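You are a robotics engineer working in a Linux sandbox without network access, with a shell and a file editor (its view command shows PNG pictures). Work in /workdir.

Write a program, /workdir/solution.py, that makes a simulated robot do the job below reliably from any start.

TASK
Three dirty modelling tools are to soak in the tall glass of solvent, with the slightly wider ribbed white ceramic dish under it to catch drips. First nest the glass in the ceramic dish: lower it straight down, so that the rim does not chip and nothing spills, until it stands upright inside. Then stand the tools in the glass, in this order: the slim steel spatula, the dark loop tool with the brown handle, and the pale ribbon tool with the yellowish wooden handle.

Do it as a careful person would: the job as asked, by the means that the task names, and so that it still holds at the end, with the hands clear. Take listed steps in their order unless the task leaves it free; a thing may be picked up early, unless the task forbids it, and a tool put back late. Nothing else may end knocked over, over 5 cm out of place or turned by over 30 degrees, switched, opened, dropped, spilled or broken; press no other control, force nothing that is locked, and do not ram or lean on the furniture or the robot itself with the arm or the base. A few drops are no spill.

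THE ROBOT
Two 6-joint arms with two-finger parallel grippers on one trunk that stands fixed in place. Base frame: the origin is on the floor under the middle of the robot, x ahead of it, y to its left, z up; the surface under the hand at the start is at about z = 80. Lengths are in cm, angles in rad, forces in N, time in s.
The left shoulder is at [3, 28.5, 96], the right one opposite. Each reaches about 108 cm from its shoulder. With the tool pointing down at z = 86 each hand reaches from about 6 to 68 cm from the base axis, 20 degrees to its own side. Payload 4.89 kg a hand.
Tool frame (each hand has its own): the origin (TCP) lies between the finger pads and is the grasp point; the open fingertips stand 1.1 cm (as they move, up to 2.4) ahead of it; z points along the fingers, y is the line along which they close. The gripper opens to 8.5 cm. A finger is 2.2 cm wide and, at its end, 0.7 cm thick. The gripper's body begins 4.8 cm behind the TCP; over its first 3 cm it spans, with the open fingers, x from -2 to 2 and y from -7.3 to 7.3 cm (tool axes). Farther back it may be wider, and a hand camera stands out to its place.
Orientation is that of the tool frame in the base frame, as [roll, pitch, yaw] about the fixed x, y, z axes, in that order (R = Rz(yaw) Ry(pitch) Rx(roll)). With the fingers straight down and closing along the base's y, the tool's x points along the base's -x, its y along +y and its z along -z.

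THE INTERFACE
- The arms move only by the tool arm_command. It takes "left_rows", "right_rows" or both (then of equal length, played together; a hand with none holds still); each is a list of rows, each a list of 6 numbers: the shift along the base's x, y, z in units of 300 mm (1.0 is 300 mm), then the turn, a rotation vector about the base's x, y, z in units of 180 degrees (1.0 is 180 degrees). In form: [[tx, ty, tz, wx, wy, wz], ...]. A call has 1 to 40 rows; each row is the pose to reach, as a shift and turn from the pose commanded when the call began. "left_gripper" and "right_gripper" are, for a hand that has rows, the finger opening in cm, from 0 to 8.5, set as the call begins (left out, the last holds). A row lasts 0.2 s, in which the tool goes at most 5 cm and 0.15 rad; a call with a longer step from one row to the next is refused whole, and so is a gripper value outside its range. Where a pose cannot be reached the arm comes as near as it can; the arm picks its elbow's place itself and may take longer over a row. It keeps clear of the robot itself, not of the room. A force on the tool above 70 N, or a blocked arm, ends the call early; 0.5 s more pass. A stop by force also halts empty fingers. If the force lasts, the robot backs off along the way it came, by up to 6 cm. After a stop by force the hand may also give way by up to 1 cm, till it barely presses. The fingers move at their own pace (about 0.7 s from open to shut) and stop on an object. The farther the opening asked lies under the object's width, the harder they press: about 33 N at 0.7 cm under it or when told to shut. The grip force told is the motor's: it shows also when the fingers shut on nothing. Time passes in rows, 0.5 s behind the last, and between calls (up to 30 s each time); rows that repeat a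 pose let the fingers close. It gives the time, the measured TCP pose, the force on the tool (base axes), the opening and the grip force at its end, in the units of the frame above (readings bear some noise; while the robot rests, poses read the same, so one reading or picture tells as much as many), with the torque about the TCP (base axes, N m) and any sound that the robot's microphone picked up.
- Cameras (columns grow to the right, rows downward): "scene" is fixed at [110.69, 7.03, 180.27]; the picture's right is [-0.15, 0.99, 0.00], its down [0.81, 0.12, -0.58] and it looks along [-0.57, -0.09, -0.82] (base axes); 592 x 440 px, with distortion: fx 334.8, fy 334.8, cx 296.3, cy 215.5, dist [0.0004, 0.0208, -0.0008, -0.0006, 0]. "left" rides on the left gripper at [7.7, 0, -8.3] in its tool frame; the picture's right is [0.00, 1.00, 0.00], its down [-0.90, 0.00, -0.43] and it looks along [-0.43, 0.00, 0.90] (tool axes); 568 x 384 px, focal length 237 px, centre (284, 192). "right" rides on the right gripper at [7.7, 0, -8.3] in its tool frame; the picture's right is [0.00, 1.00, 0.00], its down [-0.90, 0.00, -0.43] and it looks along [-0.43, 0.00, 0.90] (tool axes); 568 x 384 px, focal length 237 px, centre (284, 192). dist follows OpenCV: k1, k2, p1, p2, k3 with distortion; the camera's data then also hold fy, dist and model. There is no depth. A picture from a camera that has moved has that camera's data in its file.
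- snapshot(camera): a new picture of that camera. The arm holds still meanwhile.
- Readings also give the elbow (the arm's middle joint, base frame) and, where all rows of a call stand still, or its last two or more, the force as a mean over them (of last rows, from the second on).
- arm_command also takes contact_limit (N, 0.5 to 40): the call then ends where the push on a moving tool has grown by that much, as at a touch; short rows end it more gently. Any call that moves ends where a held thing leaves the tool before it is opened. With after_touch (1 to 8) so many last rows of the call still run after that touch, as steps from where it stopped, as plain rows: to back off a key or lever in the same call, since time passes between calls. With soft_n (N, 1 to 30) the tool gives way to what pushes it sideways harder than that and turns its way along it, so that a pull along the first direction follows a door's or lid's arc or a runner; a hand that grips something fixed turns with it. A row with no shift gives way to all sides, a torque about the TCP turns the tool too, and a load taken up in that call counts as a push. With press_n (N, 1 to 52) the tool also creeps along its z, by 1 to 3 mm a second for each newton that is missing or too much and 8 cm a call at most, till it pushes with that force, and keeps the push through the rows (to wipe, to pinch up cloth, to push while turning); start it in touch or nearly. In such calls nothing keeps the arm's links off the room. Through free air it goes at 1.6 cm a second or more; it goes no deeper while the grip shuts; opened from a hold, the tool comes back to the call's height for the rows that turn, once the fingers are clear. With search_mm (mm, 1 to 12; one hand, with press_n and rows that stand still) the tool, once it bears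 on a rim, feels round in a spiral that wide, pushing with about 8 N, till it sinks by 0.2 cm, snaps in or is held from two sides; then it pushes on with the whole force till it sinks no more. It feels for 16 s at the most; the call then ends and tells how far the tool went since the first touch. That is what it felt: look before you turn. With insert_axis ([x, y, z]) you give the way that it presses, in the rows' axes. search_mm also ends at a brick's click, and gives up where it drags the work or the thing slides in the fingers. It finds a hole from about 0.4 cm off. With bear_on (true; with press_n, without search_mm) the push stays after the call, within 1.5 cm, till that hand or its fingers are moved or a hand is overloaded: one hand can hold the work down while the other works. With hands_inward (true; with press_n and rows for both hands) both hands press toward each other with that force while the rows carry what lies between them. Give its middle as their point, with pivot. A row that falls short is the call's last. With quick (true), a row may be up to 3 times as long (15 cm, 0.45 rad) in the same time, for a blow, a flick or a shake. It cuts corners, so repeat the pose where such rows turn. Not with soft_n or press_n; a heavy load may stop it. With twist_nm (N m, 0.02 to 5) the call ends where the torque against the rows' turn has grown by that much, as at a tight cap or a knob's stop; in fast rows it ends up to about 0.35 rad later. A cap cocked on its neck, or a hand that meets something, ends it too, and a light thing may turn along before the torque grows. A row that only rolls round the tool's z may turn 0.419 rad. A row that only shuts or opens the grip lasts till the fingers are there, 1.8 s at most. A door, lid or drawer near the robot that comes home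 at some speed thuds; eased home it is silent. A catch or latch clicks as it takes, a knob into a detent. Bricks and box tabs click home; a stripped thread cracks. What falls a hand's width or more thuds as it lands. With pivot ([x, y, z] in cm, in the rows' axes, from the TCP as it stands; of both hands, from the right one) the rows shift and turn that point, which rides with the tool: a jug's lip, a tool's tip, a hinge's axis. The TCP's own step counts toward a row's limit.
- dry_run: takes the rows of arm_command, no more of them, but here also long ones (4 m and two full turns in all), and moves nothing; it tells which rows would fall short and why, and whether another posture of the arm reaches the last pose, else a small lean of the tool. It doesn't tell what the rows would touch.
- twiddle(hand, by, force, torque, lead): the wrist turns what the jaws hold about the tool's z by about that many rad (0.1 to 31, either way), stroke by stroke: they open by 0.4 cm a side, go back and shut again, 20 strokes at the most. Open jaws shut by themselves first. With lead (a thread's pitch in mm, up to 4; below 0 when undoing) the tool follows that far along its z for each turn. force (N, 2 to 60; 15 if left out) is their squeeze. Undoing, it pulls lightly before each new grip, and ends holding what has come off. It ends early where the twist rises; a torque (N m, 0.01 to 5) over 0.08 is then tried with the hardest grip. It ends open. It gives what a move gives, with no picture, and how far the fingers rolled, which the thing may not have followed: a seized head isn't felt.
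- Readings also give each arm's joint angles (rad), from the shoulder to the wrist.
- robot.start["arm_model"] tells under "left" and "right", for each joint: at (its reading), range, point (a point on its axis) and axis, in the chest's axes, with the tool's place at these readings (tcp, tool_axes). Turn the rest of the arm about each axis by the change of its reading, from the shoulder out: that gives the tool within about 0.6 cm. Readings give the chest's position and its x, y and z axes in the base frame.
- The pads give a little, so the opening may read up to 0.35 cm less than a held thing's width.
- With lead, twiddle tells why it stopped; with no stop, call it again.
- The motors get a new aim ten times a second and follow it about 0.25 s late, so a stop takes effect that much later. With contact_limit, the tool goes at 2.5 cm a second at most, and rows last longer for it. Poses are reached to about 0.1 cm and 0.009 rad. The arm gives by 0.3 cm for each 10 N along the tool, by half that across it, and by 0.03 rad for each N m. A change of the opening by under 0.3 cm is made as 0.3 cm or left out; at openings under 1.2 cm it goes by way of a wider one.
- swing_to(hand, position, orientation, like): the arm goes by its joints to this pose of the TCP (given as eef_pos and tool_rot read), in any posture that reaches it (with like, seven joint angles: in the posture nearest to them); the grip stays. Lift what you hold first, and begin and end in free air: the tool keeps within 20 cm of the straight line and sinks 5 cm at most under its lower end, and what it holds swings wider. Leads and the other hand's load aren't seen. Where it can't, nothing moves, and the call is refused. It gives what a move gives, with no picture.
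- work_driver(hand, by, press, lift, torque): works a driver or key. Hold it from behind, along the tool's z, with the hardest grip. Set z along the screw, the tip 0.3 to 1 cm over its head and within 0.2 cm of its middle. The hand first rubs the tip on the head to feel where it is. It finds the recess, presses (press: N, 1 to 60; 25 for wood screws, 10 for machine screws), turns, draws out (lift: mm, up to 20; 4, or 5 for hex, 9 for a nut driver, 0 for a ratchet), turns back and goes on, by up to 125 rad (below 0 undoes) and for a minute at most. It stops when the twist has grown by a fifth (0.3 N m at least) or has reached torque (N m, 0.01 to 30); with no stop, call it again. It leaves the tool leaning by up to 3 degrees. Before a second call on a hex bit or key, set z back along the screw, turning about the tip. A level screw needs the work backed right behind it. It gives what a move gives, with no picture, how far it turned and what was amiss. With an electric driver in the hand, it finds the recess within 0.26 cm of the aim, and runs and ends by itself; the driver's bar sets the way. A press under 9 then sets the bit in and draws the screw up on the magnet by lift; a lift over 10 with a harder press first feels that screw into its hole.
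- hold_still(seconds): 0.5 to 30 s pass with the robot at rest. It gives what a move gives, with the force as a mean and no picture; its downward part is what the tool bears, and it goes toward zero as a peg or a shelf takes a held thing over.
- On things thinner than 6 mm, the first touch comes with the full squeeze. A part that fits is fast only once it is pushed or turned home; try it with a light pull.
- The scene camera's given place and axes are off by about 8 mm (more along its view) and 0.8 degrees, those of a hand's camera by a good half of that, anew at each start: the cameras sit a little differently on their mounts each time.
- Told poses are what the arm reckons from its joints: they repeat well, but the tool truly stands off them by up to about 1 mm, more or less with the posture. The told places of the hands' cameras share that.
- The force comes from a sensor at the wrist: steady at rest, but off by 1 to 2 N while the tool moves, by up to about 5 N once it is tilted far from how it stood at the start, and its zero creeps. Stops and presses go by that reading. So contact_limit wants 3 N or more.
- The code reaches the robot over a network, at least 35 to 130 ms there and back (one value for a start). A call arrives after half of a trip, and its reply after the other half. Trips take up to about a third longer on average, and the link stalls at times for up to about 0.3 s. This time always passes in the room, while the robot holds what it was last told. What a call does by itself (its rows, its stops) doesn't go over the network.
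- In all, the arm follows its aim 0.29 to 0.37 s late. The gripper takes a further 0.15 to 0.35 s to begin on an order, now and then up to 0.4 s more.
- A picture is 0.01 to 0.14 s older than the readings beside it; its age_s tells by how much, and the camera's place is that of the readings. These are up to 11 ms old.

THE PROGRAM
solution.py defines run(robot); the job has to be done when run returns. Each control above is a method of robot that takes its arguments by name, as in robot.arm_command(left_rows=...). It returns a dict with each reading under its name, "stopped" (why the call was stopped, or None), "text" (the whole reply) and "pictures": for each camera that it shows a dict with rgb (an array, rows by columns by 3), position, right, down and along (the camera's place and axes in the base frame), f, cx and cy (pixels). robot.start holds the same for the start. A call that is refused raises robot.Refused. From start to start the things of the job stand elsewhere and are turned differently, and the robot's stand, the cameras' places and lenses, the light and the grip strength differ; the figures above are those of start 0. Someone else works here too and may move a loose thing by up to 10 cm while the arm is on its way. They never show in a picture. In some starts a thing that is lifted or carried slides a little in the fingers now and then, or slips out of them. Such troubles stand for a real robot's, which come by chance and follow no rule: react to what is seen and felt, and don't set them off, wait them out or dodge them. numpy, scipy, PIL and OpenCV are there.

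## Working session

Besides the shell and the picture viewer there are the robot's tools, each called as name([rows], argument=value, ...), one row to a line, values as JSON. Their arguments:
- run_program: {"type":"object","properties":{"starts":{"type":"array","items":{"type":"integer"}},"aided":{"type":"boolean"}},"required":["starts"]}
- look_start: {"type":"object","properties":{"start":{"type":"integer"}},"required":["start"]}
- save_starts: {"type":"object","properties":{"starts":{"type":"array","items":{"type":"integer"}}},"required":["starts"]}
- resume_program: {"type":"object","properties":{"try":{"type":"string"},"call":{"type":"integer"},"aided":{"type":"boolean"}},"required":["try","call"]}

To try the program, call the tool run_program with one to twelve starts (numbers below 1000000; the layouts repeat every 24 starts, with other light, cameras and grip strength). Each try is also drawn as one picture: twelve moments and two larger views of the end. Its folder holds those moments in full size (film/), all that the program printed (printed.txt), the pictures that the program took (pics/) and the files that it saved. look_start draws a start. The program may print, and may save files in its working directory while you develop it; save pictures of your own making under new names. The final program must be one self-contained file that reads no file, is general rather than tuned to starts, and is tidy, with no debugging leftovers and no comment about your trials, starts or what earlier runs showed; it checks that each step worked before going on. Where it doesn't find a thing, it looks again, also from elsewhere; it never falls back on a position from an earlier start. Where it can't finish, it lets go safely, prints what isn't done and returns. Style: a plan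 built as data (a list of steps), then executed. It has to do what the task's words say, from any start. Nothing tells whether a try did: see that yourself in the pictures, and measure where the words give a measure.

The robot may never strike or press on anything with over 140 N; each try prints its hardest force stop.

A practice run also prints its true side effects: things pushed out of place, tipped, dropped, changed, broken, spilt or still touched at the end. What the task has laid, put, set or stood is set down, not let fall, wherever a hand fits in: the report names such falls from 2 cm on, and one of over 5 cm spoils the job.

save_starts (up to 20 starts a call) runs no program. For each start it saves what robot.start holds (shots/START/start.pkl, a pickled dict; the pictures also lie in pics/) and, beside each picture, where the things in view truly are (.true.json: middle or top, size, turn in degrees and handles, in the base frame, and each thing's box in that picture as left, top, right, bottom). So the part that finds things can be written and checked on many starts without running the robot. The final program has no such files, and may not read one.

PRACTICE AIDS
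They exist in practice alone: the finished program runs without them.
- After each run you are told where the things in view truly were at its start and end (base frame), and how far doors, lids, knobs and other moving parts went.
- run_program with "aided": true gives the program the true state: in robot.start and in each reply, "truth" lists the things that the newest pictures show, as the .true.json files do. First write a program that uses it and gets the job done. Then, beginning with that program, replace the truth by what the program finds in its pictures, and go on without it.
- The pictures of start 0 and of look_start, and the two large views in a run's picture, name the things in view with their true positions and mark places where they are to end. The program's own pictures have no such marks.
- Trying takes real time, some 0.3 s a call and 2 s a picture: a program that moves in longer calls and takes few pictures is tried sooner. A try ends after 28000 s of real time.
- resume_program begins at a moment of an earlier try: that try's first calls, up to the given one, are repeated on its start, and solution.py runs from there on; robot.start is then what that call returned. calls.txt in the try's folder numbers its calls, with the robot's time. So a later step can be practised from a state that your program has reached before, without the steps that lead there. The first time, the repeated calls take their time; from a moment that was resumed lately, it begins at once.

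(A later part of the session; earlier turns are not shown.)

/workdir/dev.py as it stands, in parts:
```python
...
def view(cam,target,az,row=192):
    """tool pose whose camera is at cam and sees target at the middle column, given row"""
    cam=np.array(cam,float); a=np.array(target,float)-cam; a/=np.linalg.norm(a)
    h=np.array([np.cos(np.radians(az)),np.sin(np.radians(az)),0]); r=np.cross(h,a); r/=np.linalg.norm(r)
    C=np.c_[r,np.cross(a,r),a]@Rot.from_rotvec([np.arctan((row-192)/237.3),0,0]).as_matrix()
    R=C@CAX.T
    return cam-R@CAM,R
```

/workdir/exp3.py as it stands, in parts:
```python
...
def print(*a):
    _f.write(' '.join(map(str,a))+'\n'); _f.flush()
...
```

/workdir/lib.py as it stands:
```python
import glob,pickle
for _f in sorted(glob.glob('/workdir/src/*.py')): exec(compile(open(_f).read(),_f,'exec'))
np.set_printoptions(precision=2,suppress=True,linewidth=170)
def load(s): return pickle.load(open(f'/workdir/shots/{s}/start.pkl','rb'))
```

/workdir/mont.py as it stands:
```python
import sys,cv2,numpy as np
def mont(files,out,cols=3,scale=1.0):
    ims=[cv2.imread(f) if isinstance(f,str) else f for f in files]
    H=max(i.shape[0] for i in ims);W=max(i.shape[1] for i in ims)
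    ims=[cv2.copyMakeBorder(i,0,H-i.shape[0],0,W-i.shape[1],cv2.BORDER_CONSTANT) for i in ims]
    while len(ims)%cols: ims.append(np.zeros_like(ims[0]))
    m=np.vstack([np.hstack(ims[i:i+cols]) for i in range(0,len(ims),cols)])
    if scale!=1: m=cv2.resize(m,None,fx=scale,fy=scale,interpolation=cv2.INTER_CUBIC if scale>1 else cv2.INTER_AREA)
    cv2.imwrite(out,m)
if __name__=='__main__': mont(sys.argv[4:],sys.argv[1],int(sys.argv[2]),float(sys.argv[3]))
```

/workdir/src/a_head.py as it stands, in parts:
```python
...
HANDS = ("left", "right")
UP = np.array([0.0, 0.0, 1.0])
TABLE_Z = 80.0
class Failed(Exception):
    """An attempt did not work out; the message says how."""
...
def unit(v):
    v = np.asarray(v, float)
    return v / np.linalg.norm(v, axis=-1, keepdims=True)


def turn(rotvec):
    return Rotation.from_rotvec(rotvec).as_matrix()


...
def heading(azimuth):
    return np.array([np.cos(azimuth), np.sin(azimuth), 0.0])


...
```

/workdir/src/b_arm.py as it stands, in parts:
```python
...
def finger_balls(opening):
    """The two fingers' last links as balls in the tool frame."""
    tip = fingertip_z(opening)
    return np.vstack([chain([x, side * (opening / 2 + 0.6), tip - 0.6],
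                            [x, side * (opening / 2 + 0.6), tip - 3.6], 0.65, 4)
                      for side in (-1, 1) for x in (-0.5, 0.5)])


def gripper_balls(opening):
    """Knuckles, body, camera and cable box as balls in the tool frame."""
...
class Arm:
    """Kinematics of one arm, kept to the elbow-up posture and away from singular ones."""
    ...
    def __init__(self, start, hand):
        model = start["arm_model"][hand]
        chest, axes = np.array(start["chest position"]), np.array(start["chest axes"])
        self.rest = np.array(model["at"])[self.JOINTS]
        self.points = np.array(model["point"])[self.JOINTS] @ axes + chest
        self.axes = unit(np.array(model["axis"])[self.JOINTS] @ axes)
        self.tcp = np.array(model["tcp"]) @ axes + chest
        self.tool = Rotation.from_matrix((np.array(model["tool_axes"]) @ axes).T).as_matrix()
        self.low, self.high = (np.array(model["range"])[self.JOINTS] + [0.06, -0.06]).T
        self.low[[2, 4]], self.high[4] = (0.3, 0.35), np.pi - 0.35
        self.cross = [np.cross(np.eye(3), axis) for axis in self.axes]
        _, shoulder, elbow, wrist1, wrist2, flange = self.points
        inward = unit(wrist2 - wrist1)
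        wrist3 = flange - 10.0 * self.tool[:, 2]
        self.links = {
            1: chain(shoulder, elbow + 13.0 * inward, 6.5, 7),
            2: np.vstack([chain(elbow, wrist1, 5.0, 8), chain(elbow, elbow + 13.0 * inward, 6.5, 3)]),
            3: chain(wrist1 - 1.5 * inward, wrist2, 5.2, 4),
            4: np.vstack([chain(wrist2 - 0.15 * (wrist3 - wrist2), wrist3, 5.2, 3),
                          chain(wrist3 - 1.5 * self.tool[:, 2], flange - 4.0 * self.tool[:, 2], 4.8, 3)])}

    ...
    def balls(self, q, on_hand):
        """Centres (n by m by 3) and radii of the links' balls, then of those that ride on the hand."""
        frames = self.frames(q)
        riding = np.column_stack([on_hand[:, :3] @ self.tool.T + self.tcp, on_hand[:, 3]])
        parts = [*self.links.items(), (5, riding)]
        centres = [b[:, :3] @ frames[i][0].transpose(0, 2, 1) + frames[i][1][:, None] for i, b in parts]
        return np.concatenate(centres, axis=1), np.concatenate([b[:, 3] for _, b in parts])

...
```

```bash
cd /workdir; python3 - <<'E'
import pickle,cv2
from mont import mont
L=pickle.load(open('runs/006_start5/log.pkl','rb'))
ims=[]
for i,e in enumerate(L):
    if e['tag']=='survey':
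        im=e['pic']['rgb'][...,::-1].copy(); cv2.putText(im,str(i),(5,20),0,.7,(0,255,0),2); ims.append(im)
mont(ims,'v/a.png',5,0.62)
d=pickle.load(open('runs/004_start0/log.pkl','rb')); print(d[0].keys())
E
```

```text
dict_keys(['stopped', 'text', 'taken', 'truth', 'pictures', 'tag', 'last'])
```

View /workdir/v/a.png

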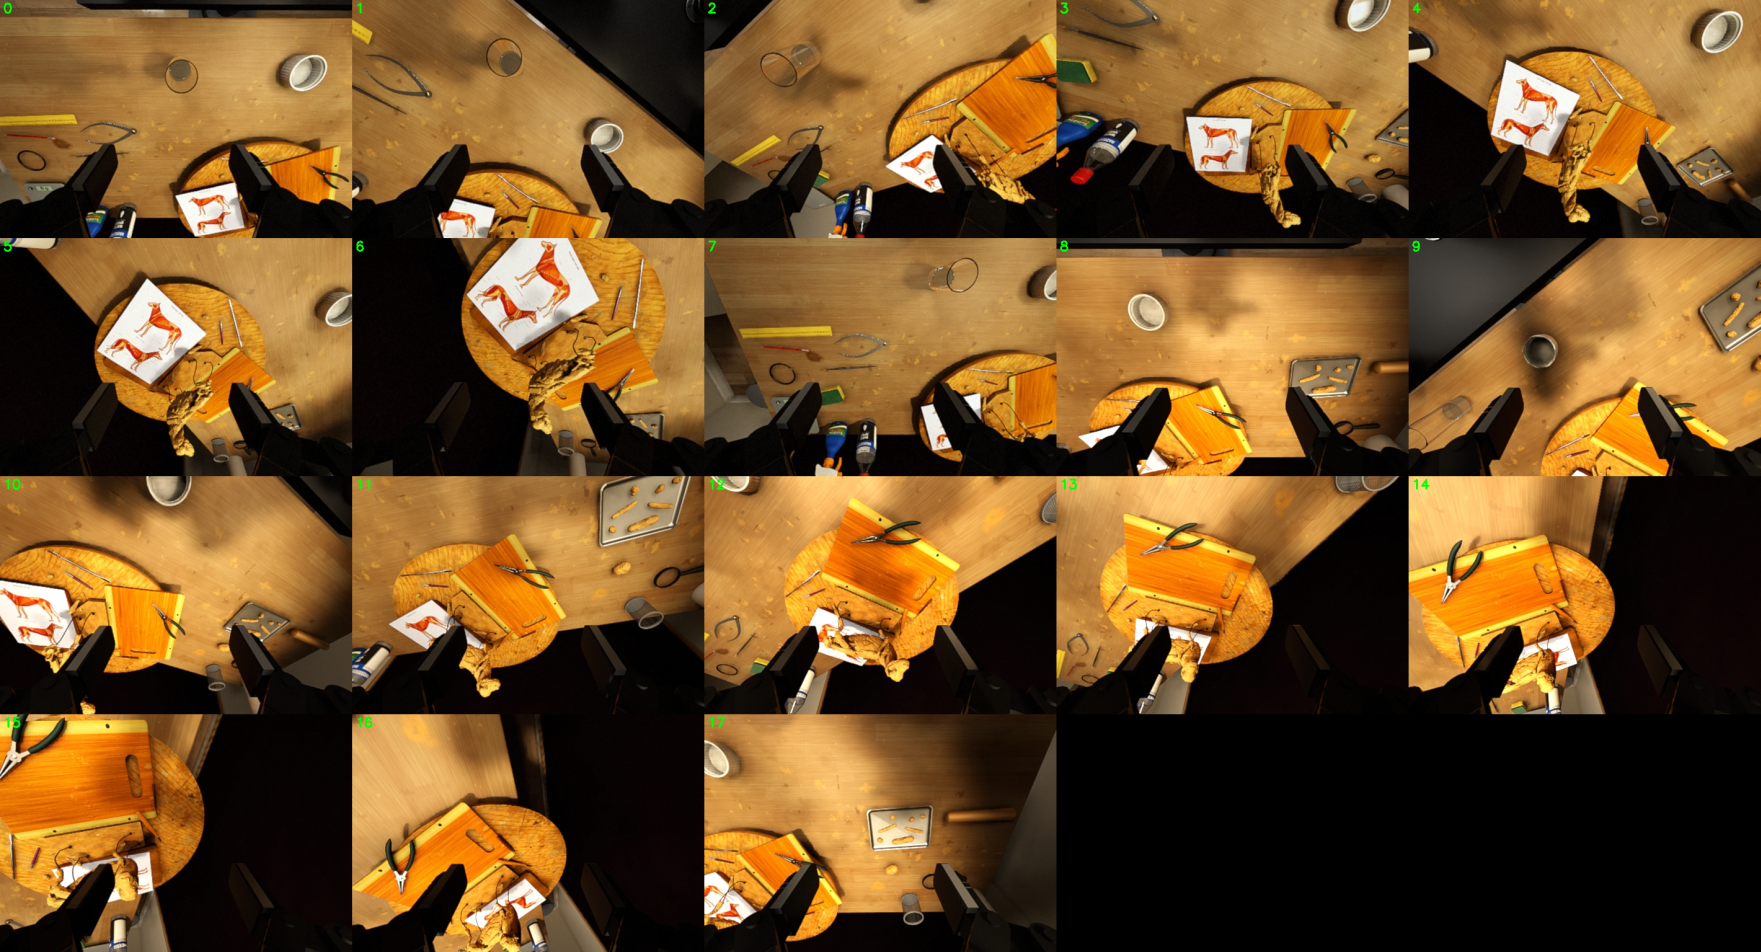

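```bash
cd /workdir; cat > src/c_cam.py <<'E'
# ---------------------------------------------------------------- the hand cameras

CAMERA_AT = np.array([7.7, 0.0, -8.3])       # in the tool frame
CAMERA_AXES = unit([[0, 1, 0], [-0.9026, 0, -0.4305], [-0.4305, 0, 0.9026]]).T


class Picture:
    """A hand camera's picture. Its mount (turn, then shift) is shared and refined by calibrate."""

    def __init__(self, hand, data, mount, robot_balls):
        self.hand, self.mount = hand, mount
        self.rgb = np.asarray(data["rgb"])[..., :3].astype(np.float32)
        self.told_axes = np.column_stack([data["right"], data["down"], data["along"]])
        self.told_position = np.array(data["position"], float)
        self.f, self.centre = data["f"], np.array([data["cx"], data["cy"]]) - 0.5
        self.grey = self.rgb @ np.float32([0.3, 0.5, 0.2])
        self.robot_balls = robot_balls
        self.free = self.clear_of(robot_balls, 0.3)

    @property
    def axes(self):
        return self.told_axes @ turn(self.mount[:3])

    @property
    def position(self):
        return self.told_position + self.told_axes @ self.mount[3:]

    def rays(self, pixels):
        local = (np.asarray(pixels, float) - self.centre) / self.f
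        return unit(np.concatenate([local, np.ones_like(local[..., :1])], axis=-1)) @ self.axes.T

    def project(self, points):
        local = (points - self.position) @ self.axes
        return self.centre + self.f * local[..., :2] / np.maximum(local[..., 2:], 1e-3)

    def on_level(self, pixels, z):
        """Where the pixels' rays meet the height z."""
        rays = self.rays(pixels)
        reach = (z - self.position[2]) / np.minimum(rays[..., 2], -1e-3)
        return self.position + rays * reach[..., None]

    def clear_of(self, balls, margin):
        """A mask of the pixels that show none of these balls."""
        height, width = self.grey.shape
        rays = self.rays(np.stack(np.meshgrid(np.arange(0.5, width, 2), np.arange(0.5, height, 2)), axis=-1))
        offsets, radii = balls[:, :3] - self.position, balls[:, 3] + margin
        gaps = np.linalg.norm(offsets, axis=1)
        ahead = offsets @ self.axes[:, 2] > radii
        hit = rays.astype(np.float32) @ offsets[ahead].T.astype(np.float32) > np.sqrt(gaps[ahead] ** 2 - radii[ahead] ** 2)
        return cv2.resize((~hit.any(axis=-1)).astype(np.uint8), (width, height), interpolation=cv2.INTER_NEAREST)

    def sample(self, image, points):
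        """The image's values at these places in the room, and where the picture does show them."""
        pixels = self.project(points).reshape(-1, 2)
        padded = np.resize(pixels, (len(pixels) // 1024 + 1, 1024, 2)).astype(np.float32)
        values = cv2.remap(image, padded, None, cv2.INTER_LINEAR, borderMode=cv2.BORDER_REPLICATE)
        seen = cv2.remap(self.free, padded, None, cv2.INTER_NEAREST)
        shape = points.shape[:-1]
        return (values.reshape(-1, *image.shape[2:])[:len(pixels)].reshape(shape + image.shape[2:]),
                seen.ravel()[:len(pixels)].reshape(shape) > 0)


def crossing(a, pixels_a, b, pixels_b):
    """Where the rays of two pictures pass each other, and by how many pixels they miss."""
    u, v, base = a.rays(pixels_a), b.rays(pixels_b), b.position - a.position
    normal = np.cross(u, v)
    square = np.sum(normal ** 2, axis=1) + 1e-9
    s, t = (np.sum(np.cross(base, ray) * normal, axis=1) / square for ray in (v, u))
    points = (a.position + s[:, None] * u + b.position + t[:, None] * v) / 2
    return points, a.f * (normal @ base) / np.sqrt(square) / np.maximum((s + t) / 2, 1.0)


def calibrate(pictures, mounts):
    """Refine both cameras' mounts so that rays to the same marks meet, and the table is flat."""
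    sift = cv2.SIFT_create(1500, contrastThreshold=0.012, enable_precise_upscale=True)
    marks = [sift.detectAndCompute(np.uint8(255 * (p.grey / 255) ** 0.7), cv2.erode(p.free, np.ones((9, 9))))
             for p in pictures]
    pairs = []
    for (a, (keys_a, traits_a)), (b, (keys_b, traits_b)) in itertools.combinations(zip(pictures, marks), 2):
        if not 6 < np.linalg.norm(a.position - b.position) < 50 or min(len(keys_a), len(keys_b)) < 20:
            continue
        matches = [m for m, n in cv2.BFMatcher().knnMatch(traits_a, traits_b, k=2) if m.distance < 0.75 * n.distance]
        if len(matches) < 15:
            continue
        in_a = np.array([keys_a[m.queryIdx].pt for m in matches])
        in_b = np.array([keys_b[m.trainIdx].pt for m in matches])
        points, miss = crossing(a, in_a, b, in_b)
        good = (np.abs(miss) < 9) & (points[:, 2] > TABLE_Z - 4) & (points[:, 2] < TABLE_Z + 32)
        pairs.append((a, in_a[good], b, in_b[good]))
    if sum(len(pair[1]) for pair in pairs) < 200:
        raise Failed("the survey pictures share too few marks to calibrate the cameras")

    def errors(x, on_table):
        for hand, values in zip(HANDS, x.reshape(2, 6)):
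            mounts[hand][:] = values * np.repeat([0.01, 0.5], 3)
        points, miss = (np.concatenate(part) for part in zip(*(crossing(*pair) for pair in pairs)))
        return np.r_[miss, 1.5 * (points[on_table, 2] - TABLE_Z), 0.5 * x], points

    x, on_table = np.zeros(12), []
    for tolerance in (2.0, 0.6, 0.4):
        x = optimize.least_squares(lambda v: errors(v, on_table)[0], x, loss="cauchy", f_scale=tolerance,
                                   diff_step=None, max_nfev=15).x
        on_table = np.abs(errors(x, on_table)[1][:, 2] - TABLE_Z) < 0.7


E
cat >> lib.py <<'E'
class FakeRobot:
    class Refused(Exception): pass
    def __init__(s,st): s.start=st
def robot_balls(arms,now):
    out=[]
    for h in HANDS:
        w=now[h+'_grip_width']
        c,r=arms[h].balls(np.array(now[h+'_joint angles'])[Arm.JOINTS],np.vstack([finger_balls(w),gripper_balls(w)])); out.append(np.column_stack([c[0],r]))
    return np.vstack(out)
def loadrun(path):
    L=pickle.load(open(path+'/log.pkl','rb')); st=load(0); arms={h:Arm(st,h) for h in HANDS}; mounts={h:np.zeros(6) for h in HANDS}
    P=[]
    for e in L:
        if e['cam']=='scene': continue
        p=Picture(e['cam'],e['pic'],mounts[e['cam']],robot_balls(arms,e['now'])); p.tag=e['tag']; p.truth={t['name']:t for t in e.get('truth') or []}; p.now=e['now']; P.append(p)
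    return P,mounts
RUNS=['runs/005_start0']+['runs/006_start%d'%i for i in range(1,9)]
def bgr(p): return np.uint8(p.rgb[...,::-1]).copy()
from mont import mont
E
cat > t2.py <<'E'
from lib import *
import time
M={}
for run in RUNS:
    P,mounts=loadrun(run); S=[p for p in P if p.tag=='survey']
    t=time.time(); calibrate(S,mounts); M[run]={h:m.copy() for h,m in mounts.items()}
    print(run,round(time.time()-t,1),[(np.degrees(m[:3]),m[3:]) for m in mounts.values()])
    for sub in (S[::2],S[1::2]):
        calibrate(sub,mounts); print('      half diff',[(np.degrees((m-M[run][h])[:3]),(m-M[run][h])[3:]) for h,m in mounts.items()])
pickle.dump(M,open('mounts.pkl','wb'))
ims=[]
for p in P:
    if p.tag in('glass','steel spatula near','dark loop tool lifted','dark loop tool watch','pale ribbon tool in'):
        im=(255*(bgr(p)/255)**.5).astype('uint8'); c,_=cv2.findContours(p.free,cv2.RETR_LIST,cv2.CHAIN_APPROX_NONE); cv2.drawContours(im,c,-1,(0,255,0),1); ims.append(im)
mont(ims,'v/a.png',3,.8)
E
python3 t2.py | sed 's/array//g'
```

```text
runs/005_start0 3.0 [(([-0.11,  0.15,  0.03]), ([ 0.32, -0.42, -0.43])), (([-0.04, -0.24,  0.76]), ([ 0.38, -0.51,  0.32]))]
      half diff [(([ 0.04,  0.02, -0.  ]), ([-0.03,  0.04,  0.1 ])), (([-0.06, -0.08, -0.1 ]), ([ 0.06, -0.03,  0.03]))]
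      half diff [(([-0.05, -0.  , -0.02]), ([-0.01, -0.04, -0.05])), (([ 0.1 , -0.07,  0.02]), ([0.13, 0.13, 0.01]))]
runs/006_start1 2.8 [(([ 0.11, -0.19,  0.2 ]), ([ 0.15, -0.19, -0.47])), (([ 0.15,  0.1 , -0.2 ]), ([ 0.23, -0.11, -0.23]))]
      half diff [(([-0.01,  0.09, -0.01]), ([-0.08, -0.02, -0.1 ])), (([ 0.05, -0.01,  0.04]), ([-0.  ,  0.03, -0.07]))]
      half diff [(([ 0.09,  0.03, -0.01]), ([-0.03,  0.12, -0.04])), (([-0.05, -0.03, -0.02]), ([0.04, 0.  , 0.03]))]
runs/006_start2 2.5 [(([ 0.04, -0.23,  0.39]), ([ 0.09, -0.1 , -0.68])), (([-0.29, -0.14, -0.17]), ([-0.15,  0.03,  0.82]))]
      half diff [(([ 0.01,  0.01, -0.01]), ([ 0.03,  0.  , -0.12])), (([-0.05, -0.  ,  0.01]), ([ 0.02, -0.04,  0.  ]))]
      half diff [(([0.06, 0.07, 0.03]), ([-0.12,  0.12,  0.08])), (([ 0.03, -0.04, -0.01]), ([ 0.08,  0.03, -0.01]))]
runs/006_start3 2.8 [(([ 0.23, -0.18, -0.01]), ([-0.5 ,  0.27, -1.12])), (([-0.4 ,  0.04,  0.47]), ([-0.24, -0.05, -0.23]))]
      half diff [(([0.01, 0.04, 0.  ]), ([-0.01,  0.01, -0.02])), (([ 0.04, -0.11, -0.03]), ([ 0.03,  0.04, -0.07]))]
      half diff [(([ 0.04, -0.03, -0.  ]), ([-0.02, -0.06, -0.02])), (([ 0.05, -0.05, -0.01]), ([0.08, 0.07, 0.02]))]
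runs/006_start4 2.5 [(([-0.11,  0.04, -0.32]), ([-0.15, -0.36,  0.2 ])), (([-0.08, -0.16,  0.64]), ([ 0.1 ,  0.32, -0.17]))]
      half diff [(([-0.11,  0.11, -0.01]), ([-0.09, -0.11, -0.03])), (([-0.01,  0.07, -0.01]), ([-0.03, -0.01,  0.05]))]
      half diff [(([ 0.03, -0.01, -0.02]), ([-0.04,  0.12, -0.04])), (([ 0.01, -0.02, -0.  ]), ([-0.01,  0.01, -0.  ]))]
runs/006_start5 2.6 [(([-0.08,  0.22,  0.18]), ([ 0.21, -0.02,  1.09])), (([-0.29,  0.27, -0.  ]), ([0.04, 0.16, 0.74]))]
      half diff [(([-0.05,  0.01, -0.05]), ([ 0.01, -0.03,  0.  ])), (([-0.03, -0.04, -0.06]), ([ 0.03,  0.02, -0.05]))]
      half diff [(([ 0.03, -0.07,  0.03]), ([ 0.03,  0.04, -0.03])), (([ 0.05, -0.02,  0.03]), ([-0.02,  0.03, -0.01]))]
runs/006_start6 2.7 [(([0.03, 0.1 , 0.37]), ([-0.2 , -0.64,  0.18])), (([-0.03, -0.04, -0.22]), ([ 0.27, -0.48, -0.59]))]
      half diff [(([-0.02,  0.04,  0.  ]), ([-0.05, -0.03,  0.02])), (([-0.06, -0.02,  0.06]), ([ 0.05, -0.08,  0.03]))]
      half diff [(([0.09, 0.04, 0.02]), ([-0.06,  0.13,  0.03])), (([-0.01,  0.02, -0.01]), ([-0.05, -0.02, -0.  ]))]
runs/006_start7 2.9 [(([0.01, 0.  , 0.22]), ([-0.13,  0.38,  0.3 ])), (([-0.11,  0.27, -0.08]), ([-0.18, -0.37, -0.49]))]
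      half diff [(([-0.  ,  0.08, -0.01]), ([-0.05,  0.02, -0.12])), (([0.05, 0.12, 0.04]), ([-0.15,  0.1 , -0.1 ]))]
      half diff [(([ 0.02, -0.  , -0.05]), ([ 0.02, -0.05, -0.01])), (([ 0.05, -0.07,  0.  ]), ([0.02, 0.01, 0.05]))]
runs/006_start8 3.2 [(([-0.07, -0.38,  0.09]), ([ 0.1 ,  0.39, -0.54])), (([-0.28, -0.72, -0.21]), ([ 0.53, -0.49, -0.43]))]
      half diff [(([-0.14,  0.18, -0.14]), ([-0.19, -0.12,  0.04])), (([-0.08,  0.1 , -0.11]), ([-0.03, -0.  ,  0.07]))]
      half diff [(([-0.  , -0.04, -0.01]), ([ 0.07, -0.06, -0.01])), (([ 0.12, -0.01,  0.02]), ([-0.  ,  0.07, -0.02]))]
```

View /workdir/v/a.png

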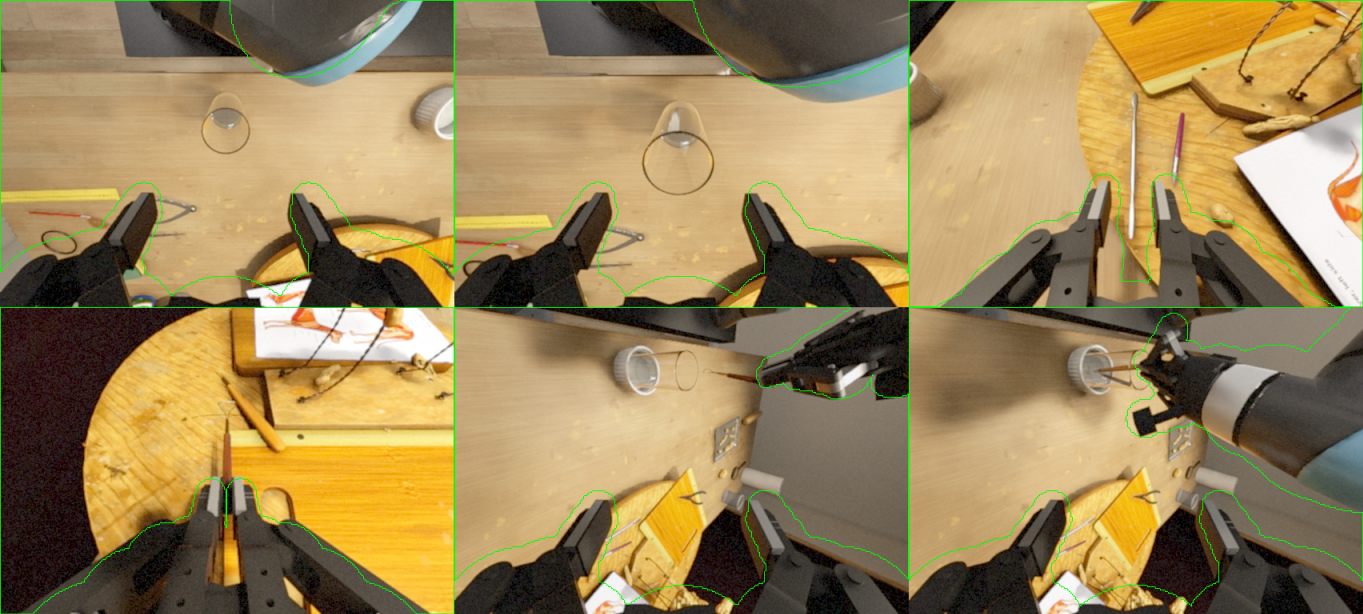

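```bash
cd /workdir; sed -i 's/1: chain(shoulder, elbow + 13.0 \* inward, 6.5, 7),/1: chain(shoulder + inward, elbow + 14.0 * inward, 7.0, 7),/' src/b_arm.py; cat >> lib.py <<'E'
def getrun(run):
    P,m=loadrun(run); M=pickle.load(open('mounts.pkl','rb'))
    if run not in M:
        calibrate([p for p in P if p.tag=='survey'],m); M[run]={h:v.copy() for h,v in m.items()}; pickle.dump(M,open('mounts.pkl','wb'))
    for h in m: m[h][:]=M[run][h]
    return P
def truth0(run):
    s=int(run.split('start')[1])%24; d={}
    import json
    for c in ('left','right','scene'):
        for t in json.load(open(f'shots/{s}/pics/000_{c}.true.json'))['things']: d[t['name']]=t
    return d
E
cat > t3.py <<'E'
from lib import *
ims=[]
for run in RUNS[2:8]:
    P=getrun(run); T=truth0(run)
    for name,z,n in (('spirit dish',84.6,5),('tall glass',95,4)):
        c=np.array([*T[name]['centre'][:2],z]); k=0
        for p in sorted([p for p in P if p.tag in('survey','glass')],key=lambda p:np.linalg.norm(p.position-c)):
            u,v=np.meshgrid(np.arange(-6,6,.06)+.03,np.arange(-6,6,.06)+.03); G=c+np.stack([v,u,0*u],-1)
            im,seen=p.sample(p.rgb,G)
            if seen.mean()<.95: continue
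            im=np.uint8(im[...,::-1]).copy()
            for a in np.arange(0,6.28,.52): cv2.circle(im,tuple(np.int32(100+np.array([np.cos(a),np.sin(a)])*(4.25 if n==5 else 3.0)/.06)),1,(0,0,255),-1)
            ims.append(im); k+=1
            if k==n: break
        ims+= [np.zeros((200,200,3),'uint8')]*(n-k)
mont(ims,'v/a.png',9,.9)
E
python3 t3.py
```

```text
(no output)
```

View /workdir/v/a.png

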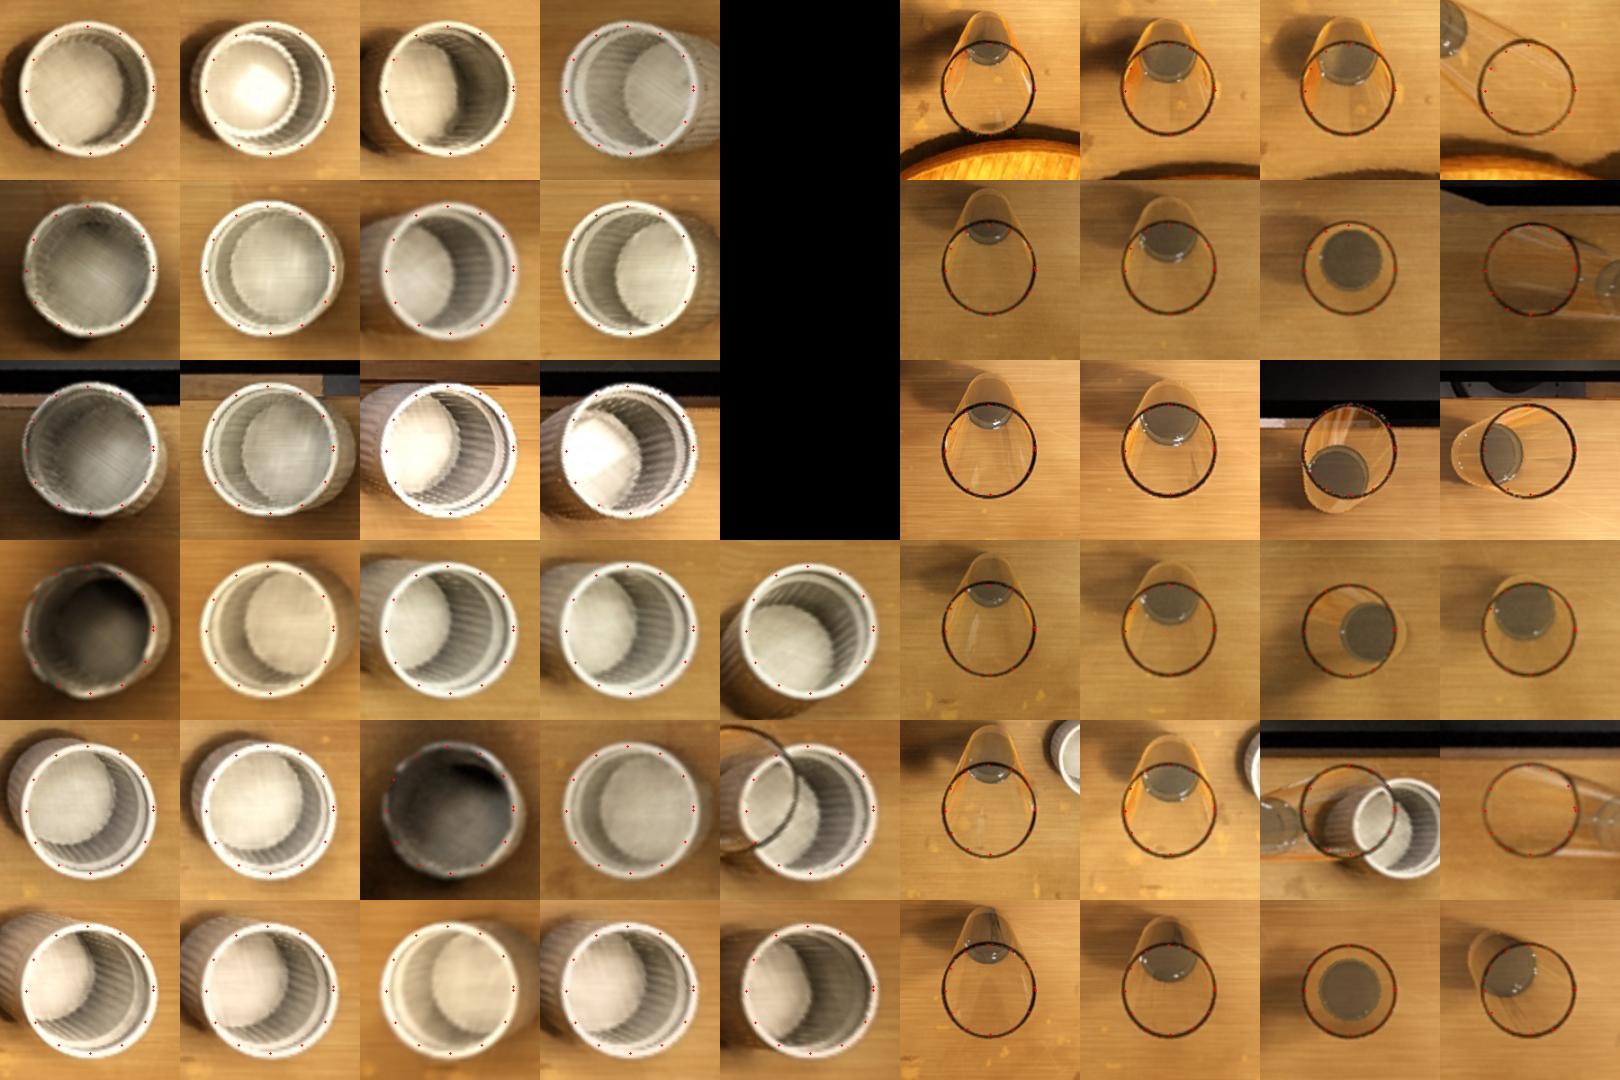

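```bash
cd /workdir; cat > src/d_ring.py <<'E'
# ---------------------------------------------------------------- finding the glass and the dish

@dataclass(frozen=True)
class Vessel:
    """A round vessel, known by its rim: a dark (-1) or bright (+1) line in one colour channel."""
    name: str
    height: float
    radius: float
    rim_radius: float
    rim_flank: float
    channel: int
    polarity: int
    floor: float


GLASS = Vessel("glass", 15.0, 3.2, 3.03, 0.32, 0, -1, 1.3)
DISH = Vessel("dish", 4.6, 4.5, 4.28, 0.45, 2, 1, 0.8)
GLASS_BORE = 2.85
RIM_SEEN = 0.42
SPOKES = np.array([heading(a) for a in np.linspace(0, 2 * np.pi, 48, endpoint=False)])


def rim_strength(inside, on, outside):
    return np.tanh(np.clip(on - np.maximum(inside, outside), -0.05, None) / 0.2)


def rim_image(picture, vessel):
    return vessel.polarity * np.log(picture.rgb[..., vessel.channel] + 15)


def rim_score(picture, vessel, centres, spokes=SPOKES):
    """How well the picture shows a rim round each centre (0 to 1), and how much of it is in view."""
    radii = vessel.rim_radius + vessel.rim_flank * np.array([-1, 0, 1])
    values, seen = picture.sample(rim_image(picture, vessel),
                                  np.asarray(centres)[..., None, None, :] + radii[:, None, None] * spokes)
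    seen = seen.all(axis=-2)
    strength = rim_strength(*np.moveaxis(values, -2, 0)) * seen
    return strength.sum(axis=-1) / np.maximum(seen.sum(axis=-1), len(spokes) / 3), seen.mean(axis=-1)


def level_grid(low, high, cell, z=0.0):
    x, y = np.meshgrid(np.arange(low[0], high[0], cell), np.arange(low[1], high[1], cell), indexing="ij")
    return np.stack([x, y, np.full_like(x, z)], axis=-1)


def rim_map(picture, vessel, grid, cell):
    """rim_score for a whole level grid at once."""
    values, seen = picture.sample(rim_image(picture, vessel), grid)
    values[~seen] = np.nan
    total, count = np.zeros((2, *values.shape), np.float32)
    for spoke in SPOKES[::2]:
        strength = rim_strength(*(
            cv2.warpAffine(values, np.float32([[1, 0, -r * spoke[1] / cell], [0, 1, -r * spoke[0] / cell]]),
                           values.shape[::-1], borderValue=np.nan)
            for r in vessel.rim_radius + vessel.rim_flank * np.array([-1, 0, 1])))
        total += np.nan_to_num(strength)
        count += np.isfinite(strength)
    return total / np.maximum(count, 20)


def climb(score, start, steps, rounds=4):
    """Coarse-to-fine search for the best of a score that takes a batch of vectors."""
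    best = np.array(start, float)
    offsets = np.array(list(itertools.product(*[(0, -1, 1, -2, 2) if s else (0,) for s in steps]))) * steps
    for _ in range(rounds):
        best = best + offsets[np.argmax(score(best + offsets))]
        offsets = offsets / 2
    return best


def fit_rim(pictures, vessel, near, free_height=False):
    """The rim's centre that suits these pictures best, and its score."""
    def score(centres):
        marks = np.array([rim_score(p, vessel, centres) for p in pictures])
        return (marks[:, 0] * marks[:, 1]).sum(axis=0) / np.maximum(marks[:, 1].sum(axis=0), 0.5)

    centre = climb(score, near, (0.15, 0.15, 0.25 * free_height))
    return centre, float(score(centre))


def find_rim(pictures, vessel, z, near=(38.0, -8.0), reach=(26.0, 52.0)):
    """The centre of the vessel's rim at height z, by the newest of the pictures that shows it."""
    cell, margin = 0.15, np.add(reach, vessel.radius + 1)
    grid = level_grid(near[:2] - margin, near[:2] + margin, cell, z)
    maps = np.array([rim_map(p, vessel, grid, cell) for p in pictures])
    ranked = np.sort([cv2.dilate(m, np.ones((3, 3))) for m in maps], axis=0)
    votes = cv2.GaussianBlur(ranked[-3:].mean(axis=0), (0, 0), 1.0)
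    peak = np.unravel_index(np.argmax(votes), votes.shape)
    showing = [p for p, m in zip(pictures, maps) if cv2.dilate(m, np.ones((5, 5)))[peak] > 0.7 * RIM_SEEN]
    if not showing:
        return None
    centre, score = fit_rim(showing, vessel, grid[peak])
    return centre if score > RIM_SEEN else None


E
cat > t4.py <<'E'
from lib import *
import time
for run in RUNS:
    P=getrun(run); T=truth0(run); S=[p for p in P if p.tag=='survey']; out=[]
    for v,name in ((GLASS,'tall glass'),(DISH,'spirit dish')):
        c=np.array([*T[name]['centre'][:2],80+v.height]); t=time.time()
        f=find_rim(S,v,c[2]); dt=time.time()-t
        sh=[p for p in S if rim_score(p,v,c)[1]>.8]
        sc=[float(fit_rim([p],v,c)[1]) for p in sh]
        f3,_=fit_rim(sh,v,c,True)
        g=level_grid((10,-60),(66,50),.15,c[2]); far=np.linalg.norm(g-c,axis=-1)>3
        print(run[-1],v.name,round(dt,1),f-c,f3-c,np.array(sc),'false',round(max(rim_map(p,v,g,.15)[far].max() for p in S),2))
E
python3 t4.py
```

```text
0 glass 1.2 [ 0.06 -0.12  0.  ] [ 0.06 -0.11 -0.06] [0.95 0.75 0.71] false 0.36
0 dish 1.4 [0.   0.03 0.  ] [ 0.    0.06 -0.03] [0.79 0.86 0.68 0.84 0.89 0.64 0.85 0.68] false 0.31
1 glass 1.3 [-0.06 -0.12  0.  ] [-0.06 -0.09 -0.09] [0.95 0.75 0.95 0.86 0.4 ] false 0.26
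1 dish 1.4 [-0.16 -0.04  0.  ] [-0.17  0.02 -0.12] [0.76 0.83 0.84 0.9  0.78] false 0.28
2 glass 1.3 [-0.08 -0.21  0.  ] [-0.07 -0.15 -0.09] [0.91 0.95 0.89 0.98 0.95 0.76 0.99] false 0.4
2 dish 1.4 [-0.12 -0.06  0.  ] [-0.09 -0.06 -0.03] [0.82 0.95 0.91 0.89] false 0.37
3 glass 1.3 [-0.08 -0.07  0.  ] [-0.09 -0.06 -0.22] [0.94 0.85 0.83 0.96] false 0.38
3 dish 1.3 [-0.1   0.03  0.  ] [-0.11  0.02  0.03] [0.88 0.91 0.92 0.9 ] false 0.32
4 glass 1.2 [ 0.1  -0.09  0.  ] [ 0.09 -0.11 -0.03] [1.   0.6  0.58] false 0.41
4 dish 1.3 [-0.05 -0.04  0.  ] [-0.04 -0.06  0.06] [0.81 0.75 0.93 0.86] false 0.38
5 glass 1.2 [ 0.02 -0.09  0.  ] [ 0.02 -0.07 -0.19] [0.83 0.86 0.87 0.96] false 0.37
5 dish 1.4 [-0.02 -0.05  0.  ] [-0.04 -0.04  0.  ] [0.88 0.9  0.89 0.87] false 0.32
6 glass 1.3 [0.03 0.09 0.  ] [ 0.07 -0.08 -0.06] [0.52 0.74 0.68] false 0.27
6 dish 1.3 [0.04 0.03 0.  ] [ 0.02  0.02 -0.03] [0.78 0.85 0.85 0.76 0.86] false 0.37
7 glass 1.2 [ 0.08 -0.12  0.  ] [ 0.07 -0.11 -0.06] [0.97 0.98 0.89 0.93] false 0.4
7 dish 1.3 [-0.02 -0.01  0.  ] [-0.02 -0.02  0.  ] [0.84 0.84 0.87 0.9  0.85 0.74 0.89] false 0.31
8 glass 1.3 [0.   0.16 0.  ] [-0.04  0.13 -0.09] [0.73 0.49] false 0.29
8 dish 1.4 [-0.11  0.06  0.  ] [-0.09  0.06  0.06] [0.91 0.88 0.83 0.8 ] false 0.26
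```

```bash
cd /workdir; sed -i 's/^RIM_SEEN = 0.42/RIM_SEEN = 0.5/; s/GLASS = Vessel("glass", 15.0/GLASS = Vessel("glass", 14.9/' src/d_ring.py; cat > src/e_map.py <<'E'
# ---------------------------------------------------------------- the shape of the bench

SWEEP = np.arange(TABLE_Z - 1.5, TABLE_Z + 34, 0.5)


def sweep(picture, partners):
    """Surface points for every other pixel (NaN where unsure), from the height at which pictures agree."""
    def texture(p):
        image = np.log(cv2.GaussianBlur(p.grey, (0, 0), 0.9) + 10)
        return np.where(p.free > 0, image, np.nan).astype(np.float32)

    def mean(image):
        return cv2.sepFilter2D(image, -1, window, window)

    def lens(p):
        return np.array([[p.f, 0, p.centre[0]], [0, p.f, p.centre[1]], [0, 0, 1]]) @ p.axes.T

    window = np.float32([1, 2, 3, 3, 3, 2, 1]) / 15
    own = texture(picture)[::2, ::2]
    own_mean = mean(own)
    own_spread = mean(own * own) - own_mean ** 2
    to_rays = np.linalg.inv(lens(picture)) @ np.diag([2, 2, 1])
    agreement = np.empty((len(partners), len(SWEEP), *own.shape), np.float32)
    for row, partner in zip(agreement, partners):
        image = texture(partner)
        for level, z in enumerate(SWEEP):
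            plane = np.eye(3) + np.outer(picture.position - partner.position, UP) / (z - picture.position[2])
            warped = cv2.warpPerspective(image, lens(partner) @ plane @ to_rays, own.shape[::-1],
                                         flags=cv2.INTER_LINEAR | cv2.WARP_INVERSE_MAP, borderValue=np.nan)
            centre = mean(warped)
            spread = mean(warped * warped) - centre ** 2
            row[level] = (mean(warped * own) - centre * own_mean) / np.sqrt((spread + 5e-5) * (own_spread + 5e-5))
    score = np.sort(np.nan_to_num(agreement), axis=0)[-2:].mean(axis=0)
    best = np.clip(score.argmax(axis=0), 1, len(SWEEP) - 2)
    below, peak, above = (np.take_along_axis(score, best[None] + k, 0)[0] for k in (-1, 0, 1))
    z = SWEEP[best] + 0.25 * np.clip((above - below) / np.maximum(2 * peak - above - below, 1e-4), -1, 1)
    rival = np.where(np.abs(SWEEP[:, None, None] - z) > 2.5, score, -1).max(axis=0)
    pixels = 2.0 * np.stack(np.meshgrid(np.arange(own.shape[1]), np.arange(own.shape[0])), axis=-1)
    points = picture.on_level(pixels, z)
    points[(peak < 0.6) | (1 - peak > 0.7 * (1 - rival)) | (picture.rays(pixels)[..., 2] > -0.45)] = np.nan
    return points


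def surface_points(pictures):
    """The points on which the sweeps of several pictures agree."""
    def partners(p):
        rest = [o for o in pictures if np.linalg.norm(o.position - p.position) > 4]
        return sorted(rest, key=lambda o: np.linalg.norm(o.position - p.position))[:4]

    sweeps = [sweep(p, partners(p)) for p in pictures]
    cloud = []
    for picture, points in zip(pictures, sweeps):
        points = points[np.isfinite(points[..., 2])]
        votes = np.zeros(len(points))
        for witness, theirs in zip(pictures, sweeps):
            column, row = np.round(np.clip(witness.project(points) / 2, -1, 999)).astype(int).T
            inside = (column >= 0) & (row >= 0) & (column < theirs.shape[1]) & (row < theirs.shape[0])
            behind = np.full(len(points), np.nan)
            behind[inside] = points[inside, 2] - theirs[row[inside], column[inside], 2]
            votes += (np.abs(behind) < 0.7) - 0.5 * (behind > 2.5)
        cloud.append(points[votes >= 2])
    return np.vstack(cloud)


E
cat >> lib.py <<'E'
def topview(cloud,k=4,lo=(10,-70),hi=(120,70)):
    n=((hi[0]-lo[0])*2,(hi[1]-lo[1])*2); H=np.full(n,np.nan); ij=np.int32((cloud[:,:2]-lo)*2); ok=(ij>=0).all(1)&(ij<n).all(1)
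    o=np.argsort(cloud[ok,2]); H[tuple(ij[ok][o].T)]=cloud[ok,2][o]
    return colour(H,k)
def colour(H,k):
    v=np.uint8(np.interp(np.nan_to_num(H),[79,81,85,88,112],[0,40,80,190,255])); im=cv2.applyColorMap(v,cv2.COLORMAP_TURBO); im[np.isnan(H)]=255
    return cv2.resize(im,None,fx=k/2,fy=k/2,interpolation=cv2.INTER_NEAREST)
E
cat > t5.py <<'E'
from lib import *
import time
ims=[]
for run in (RUNS[0],RUNS[4],RUNS[8]):
    P=getrun(run); S=[p for p in P if p.tag=='survey']; t=time.time()
    c=surface_points(S); print(len(c),time.time()-t); ims.append(topview(c))
mont(ims,'v/a.png',3,1)
E
python3 t5.py
```

```text
293222 7.604079961776733
329274 7.0686821937561035
273021 7.2716004848480225
```

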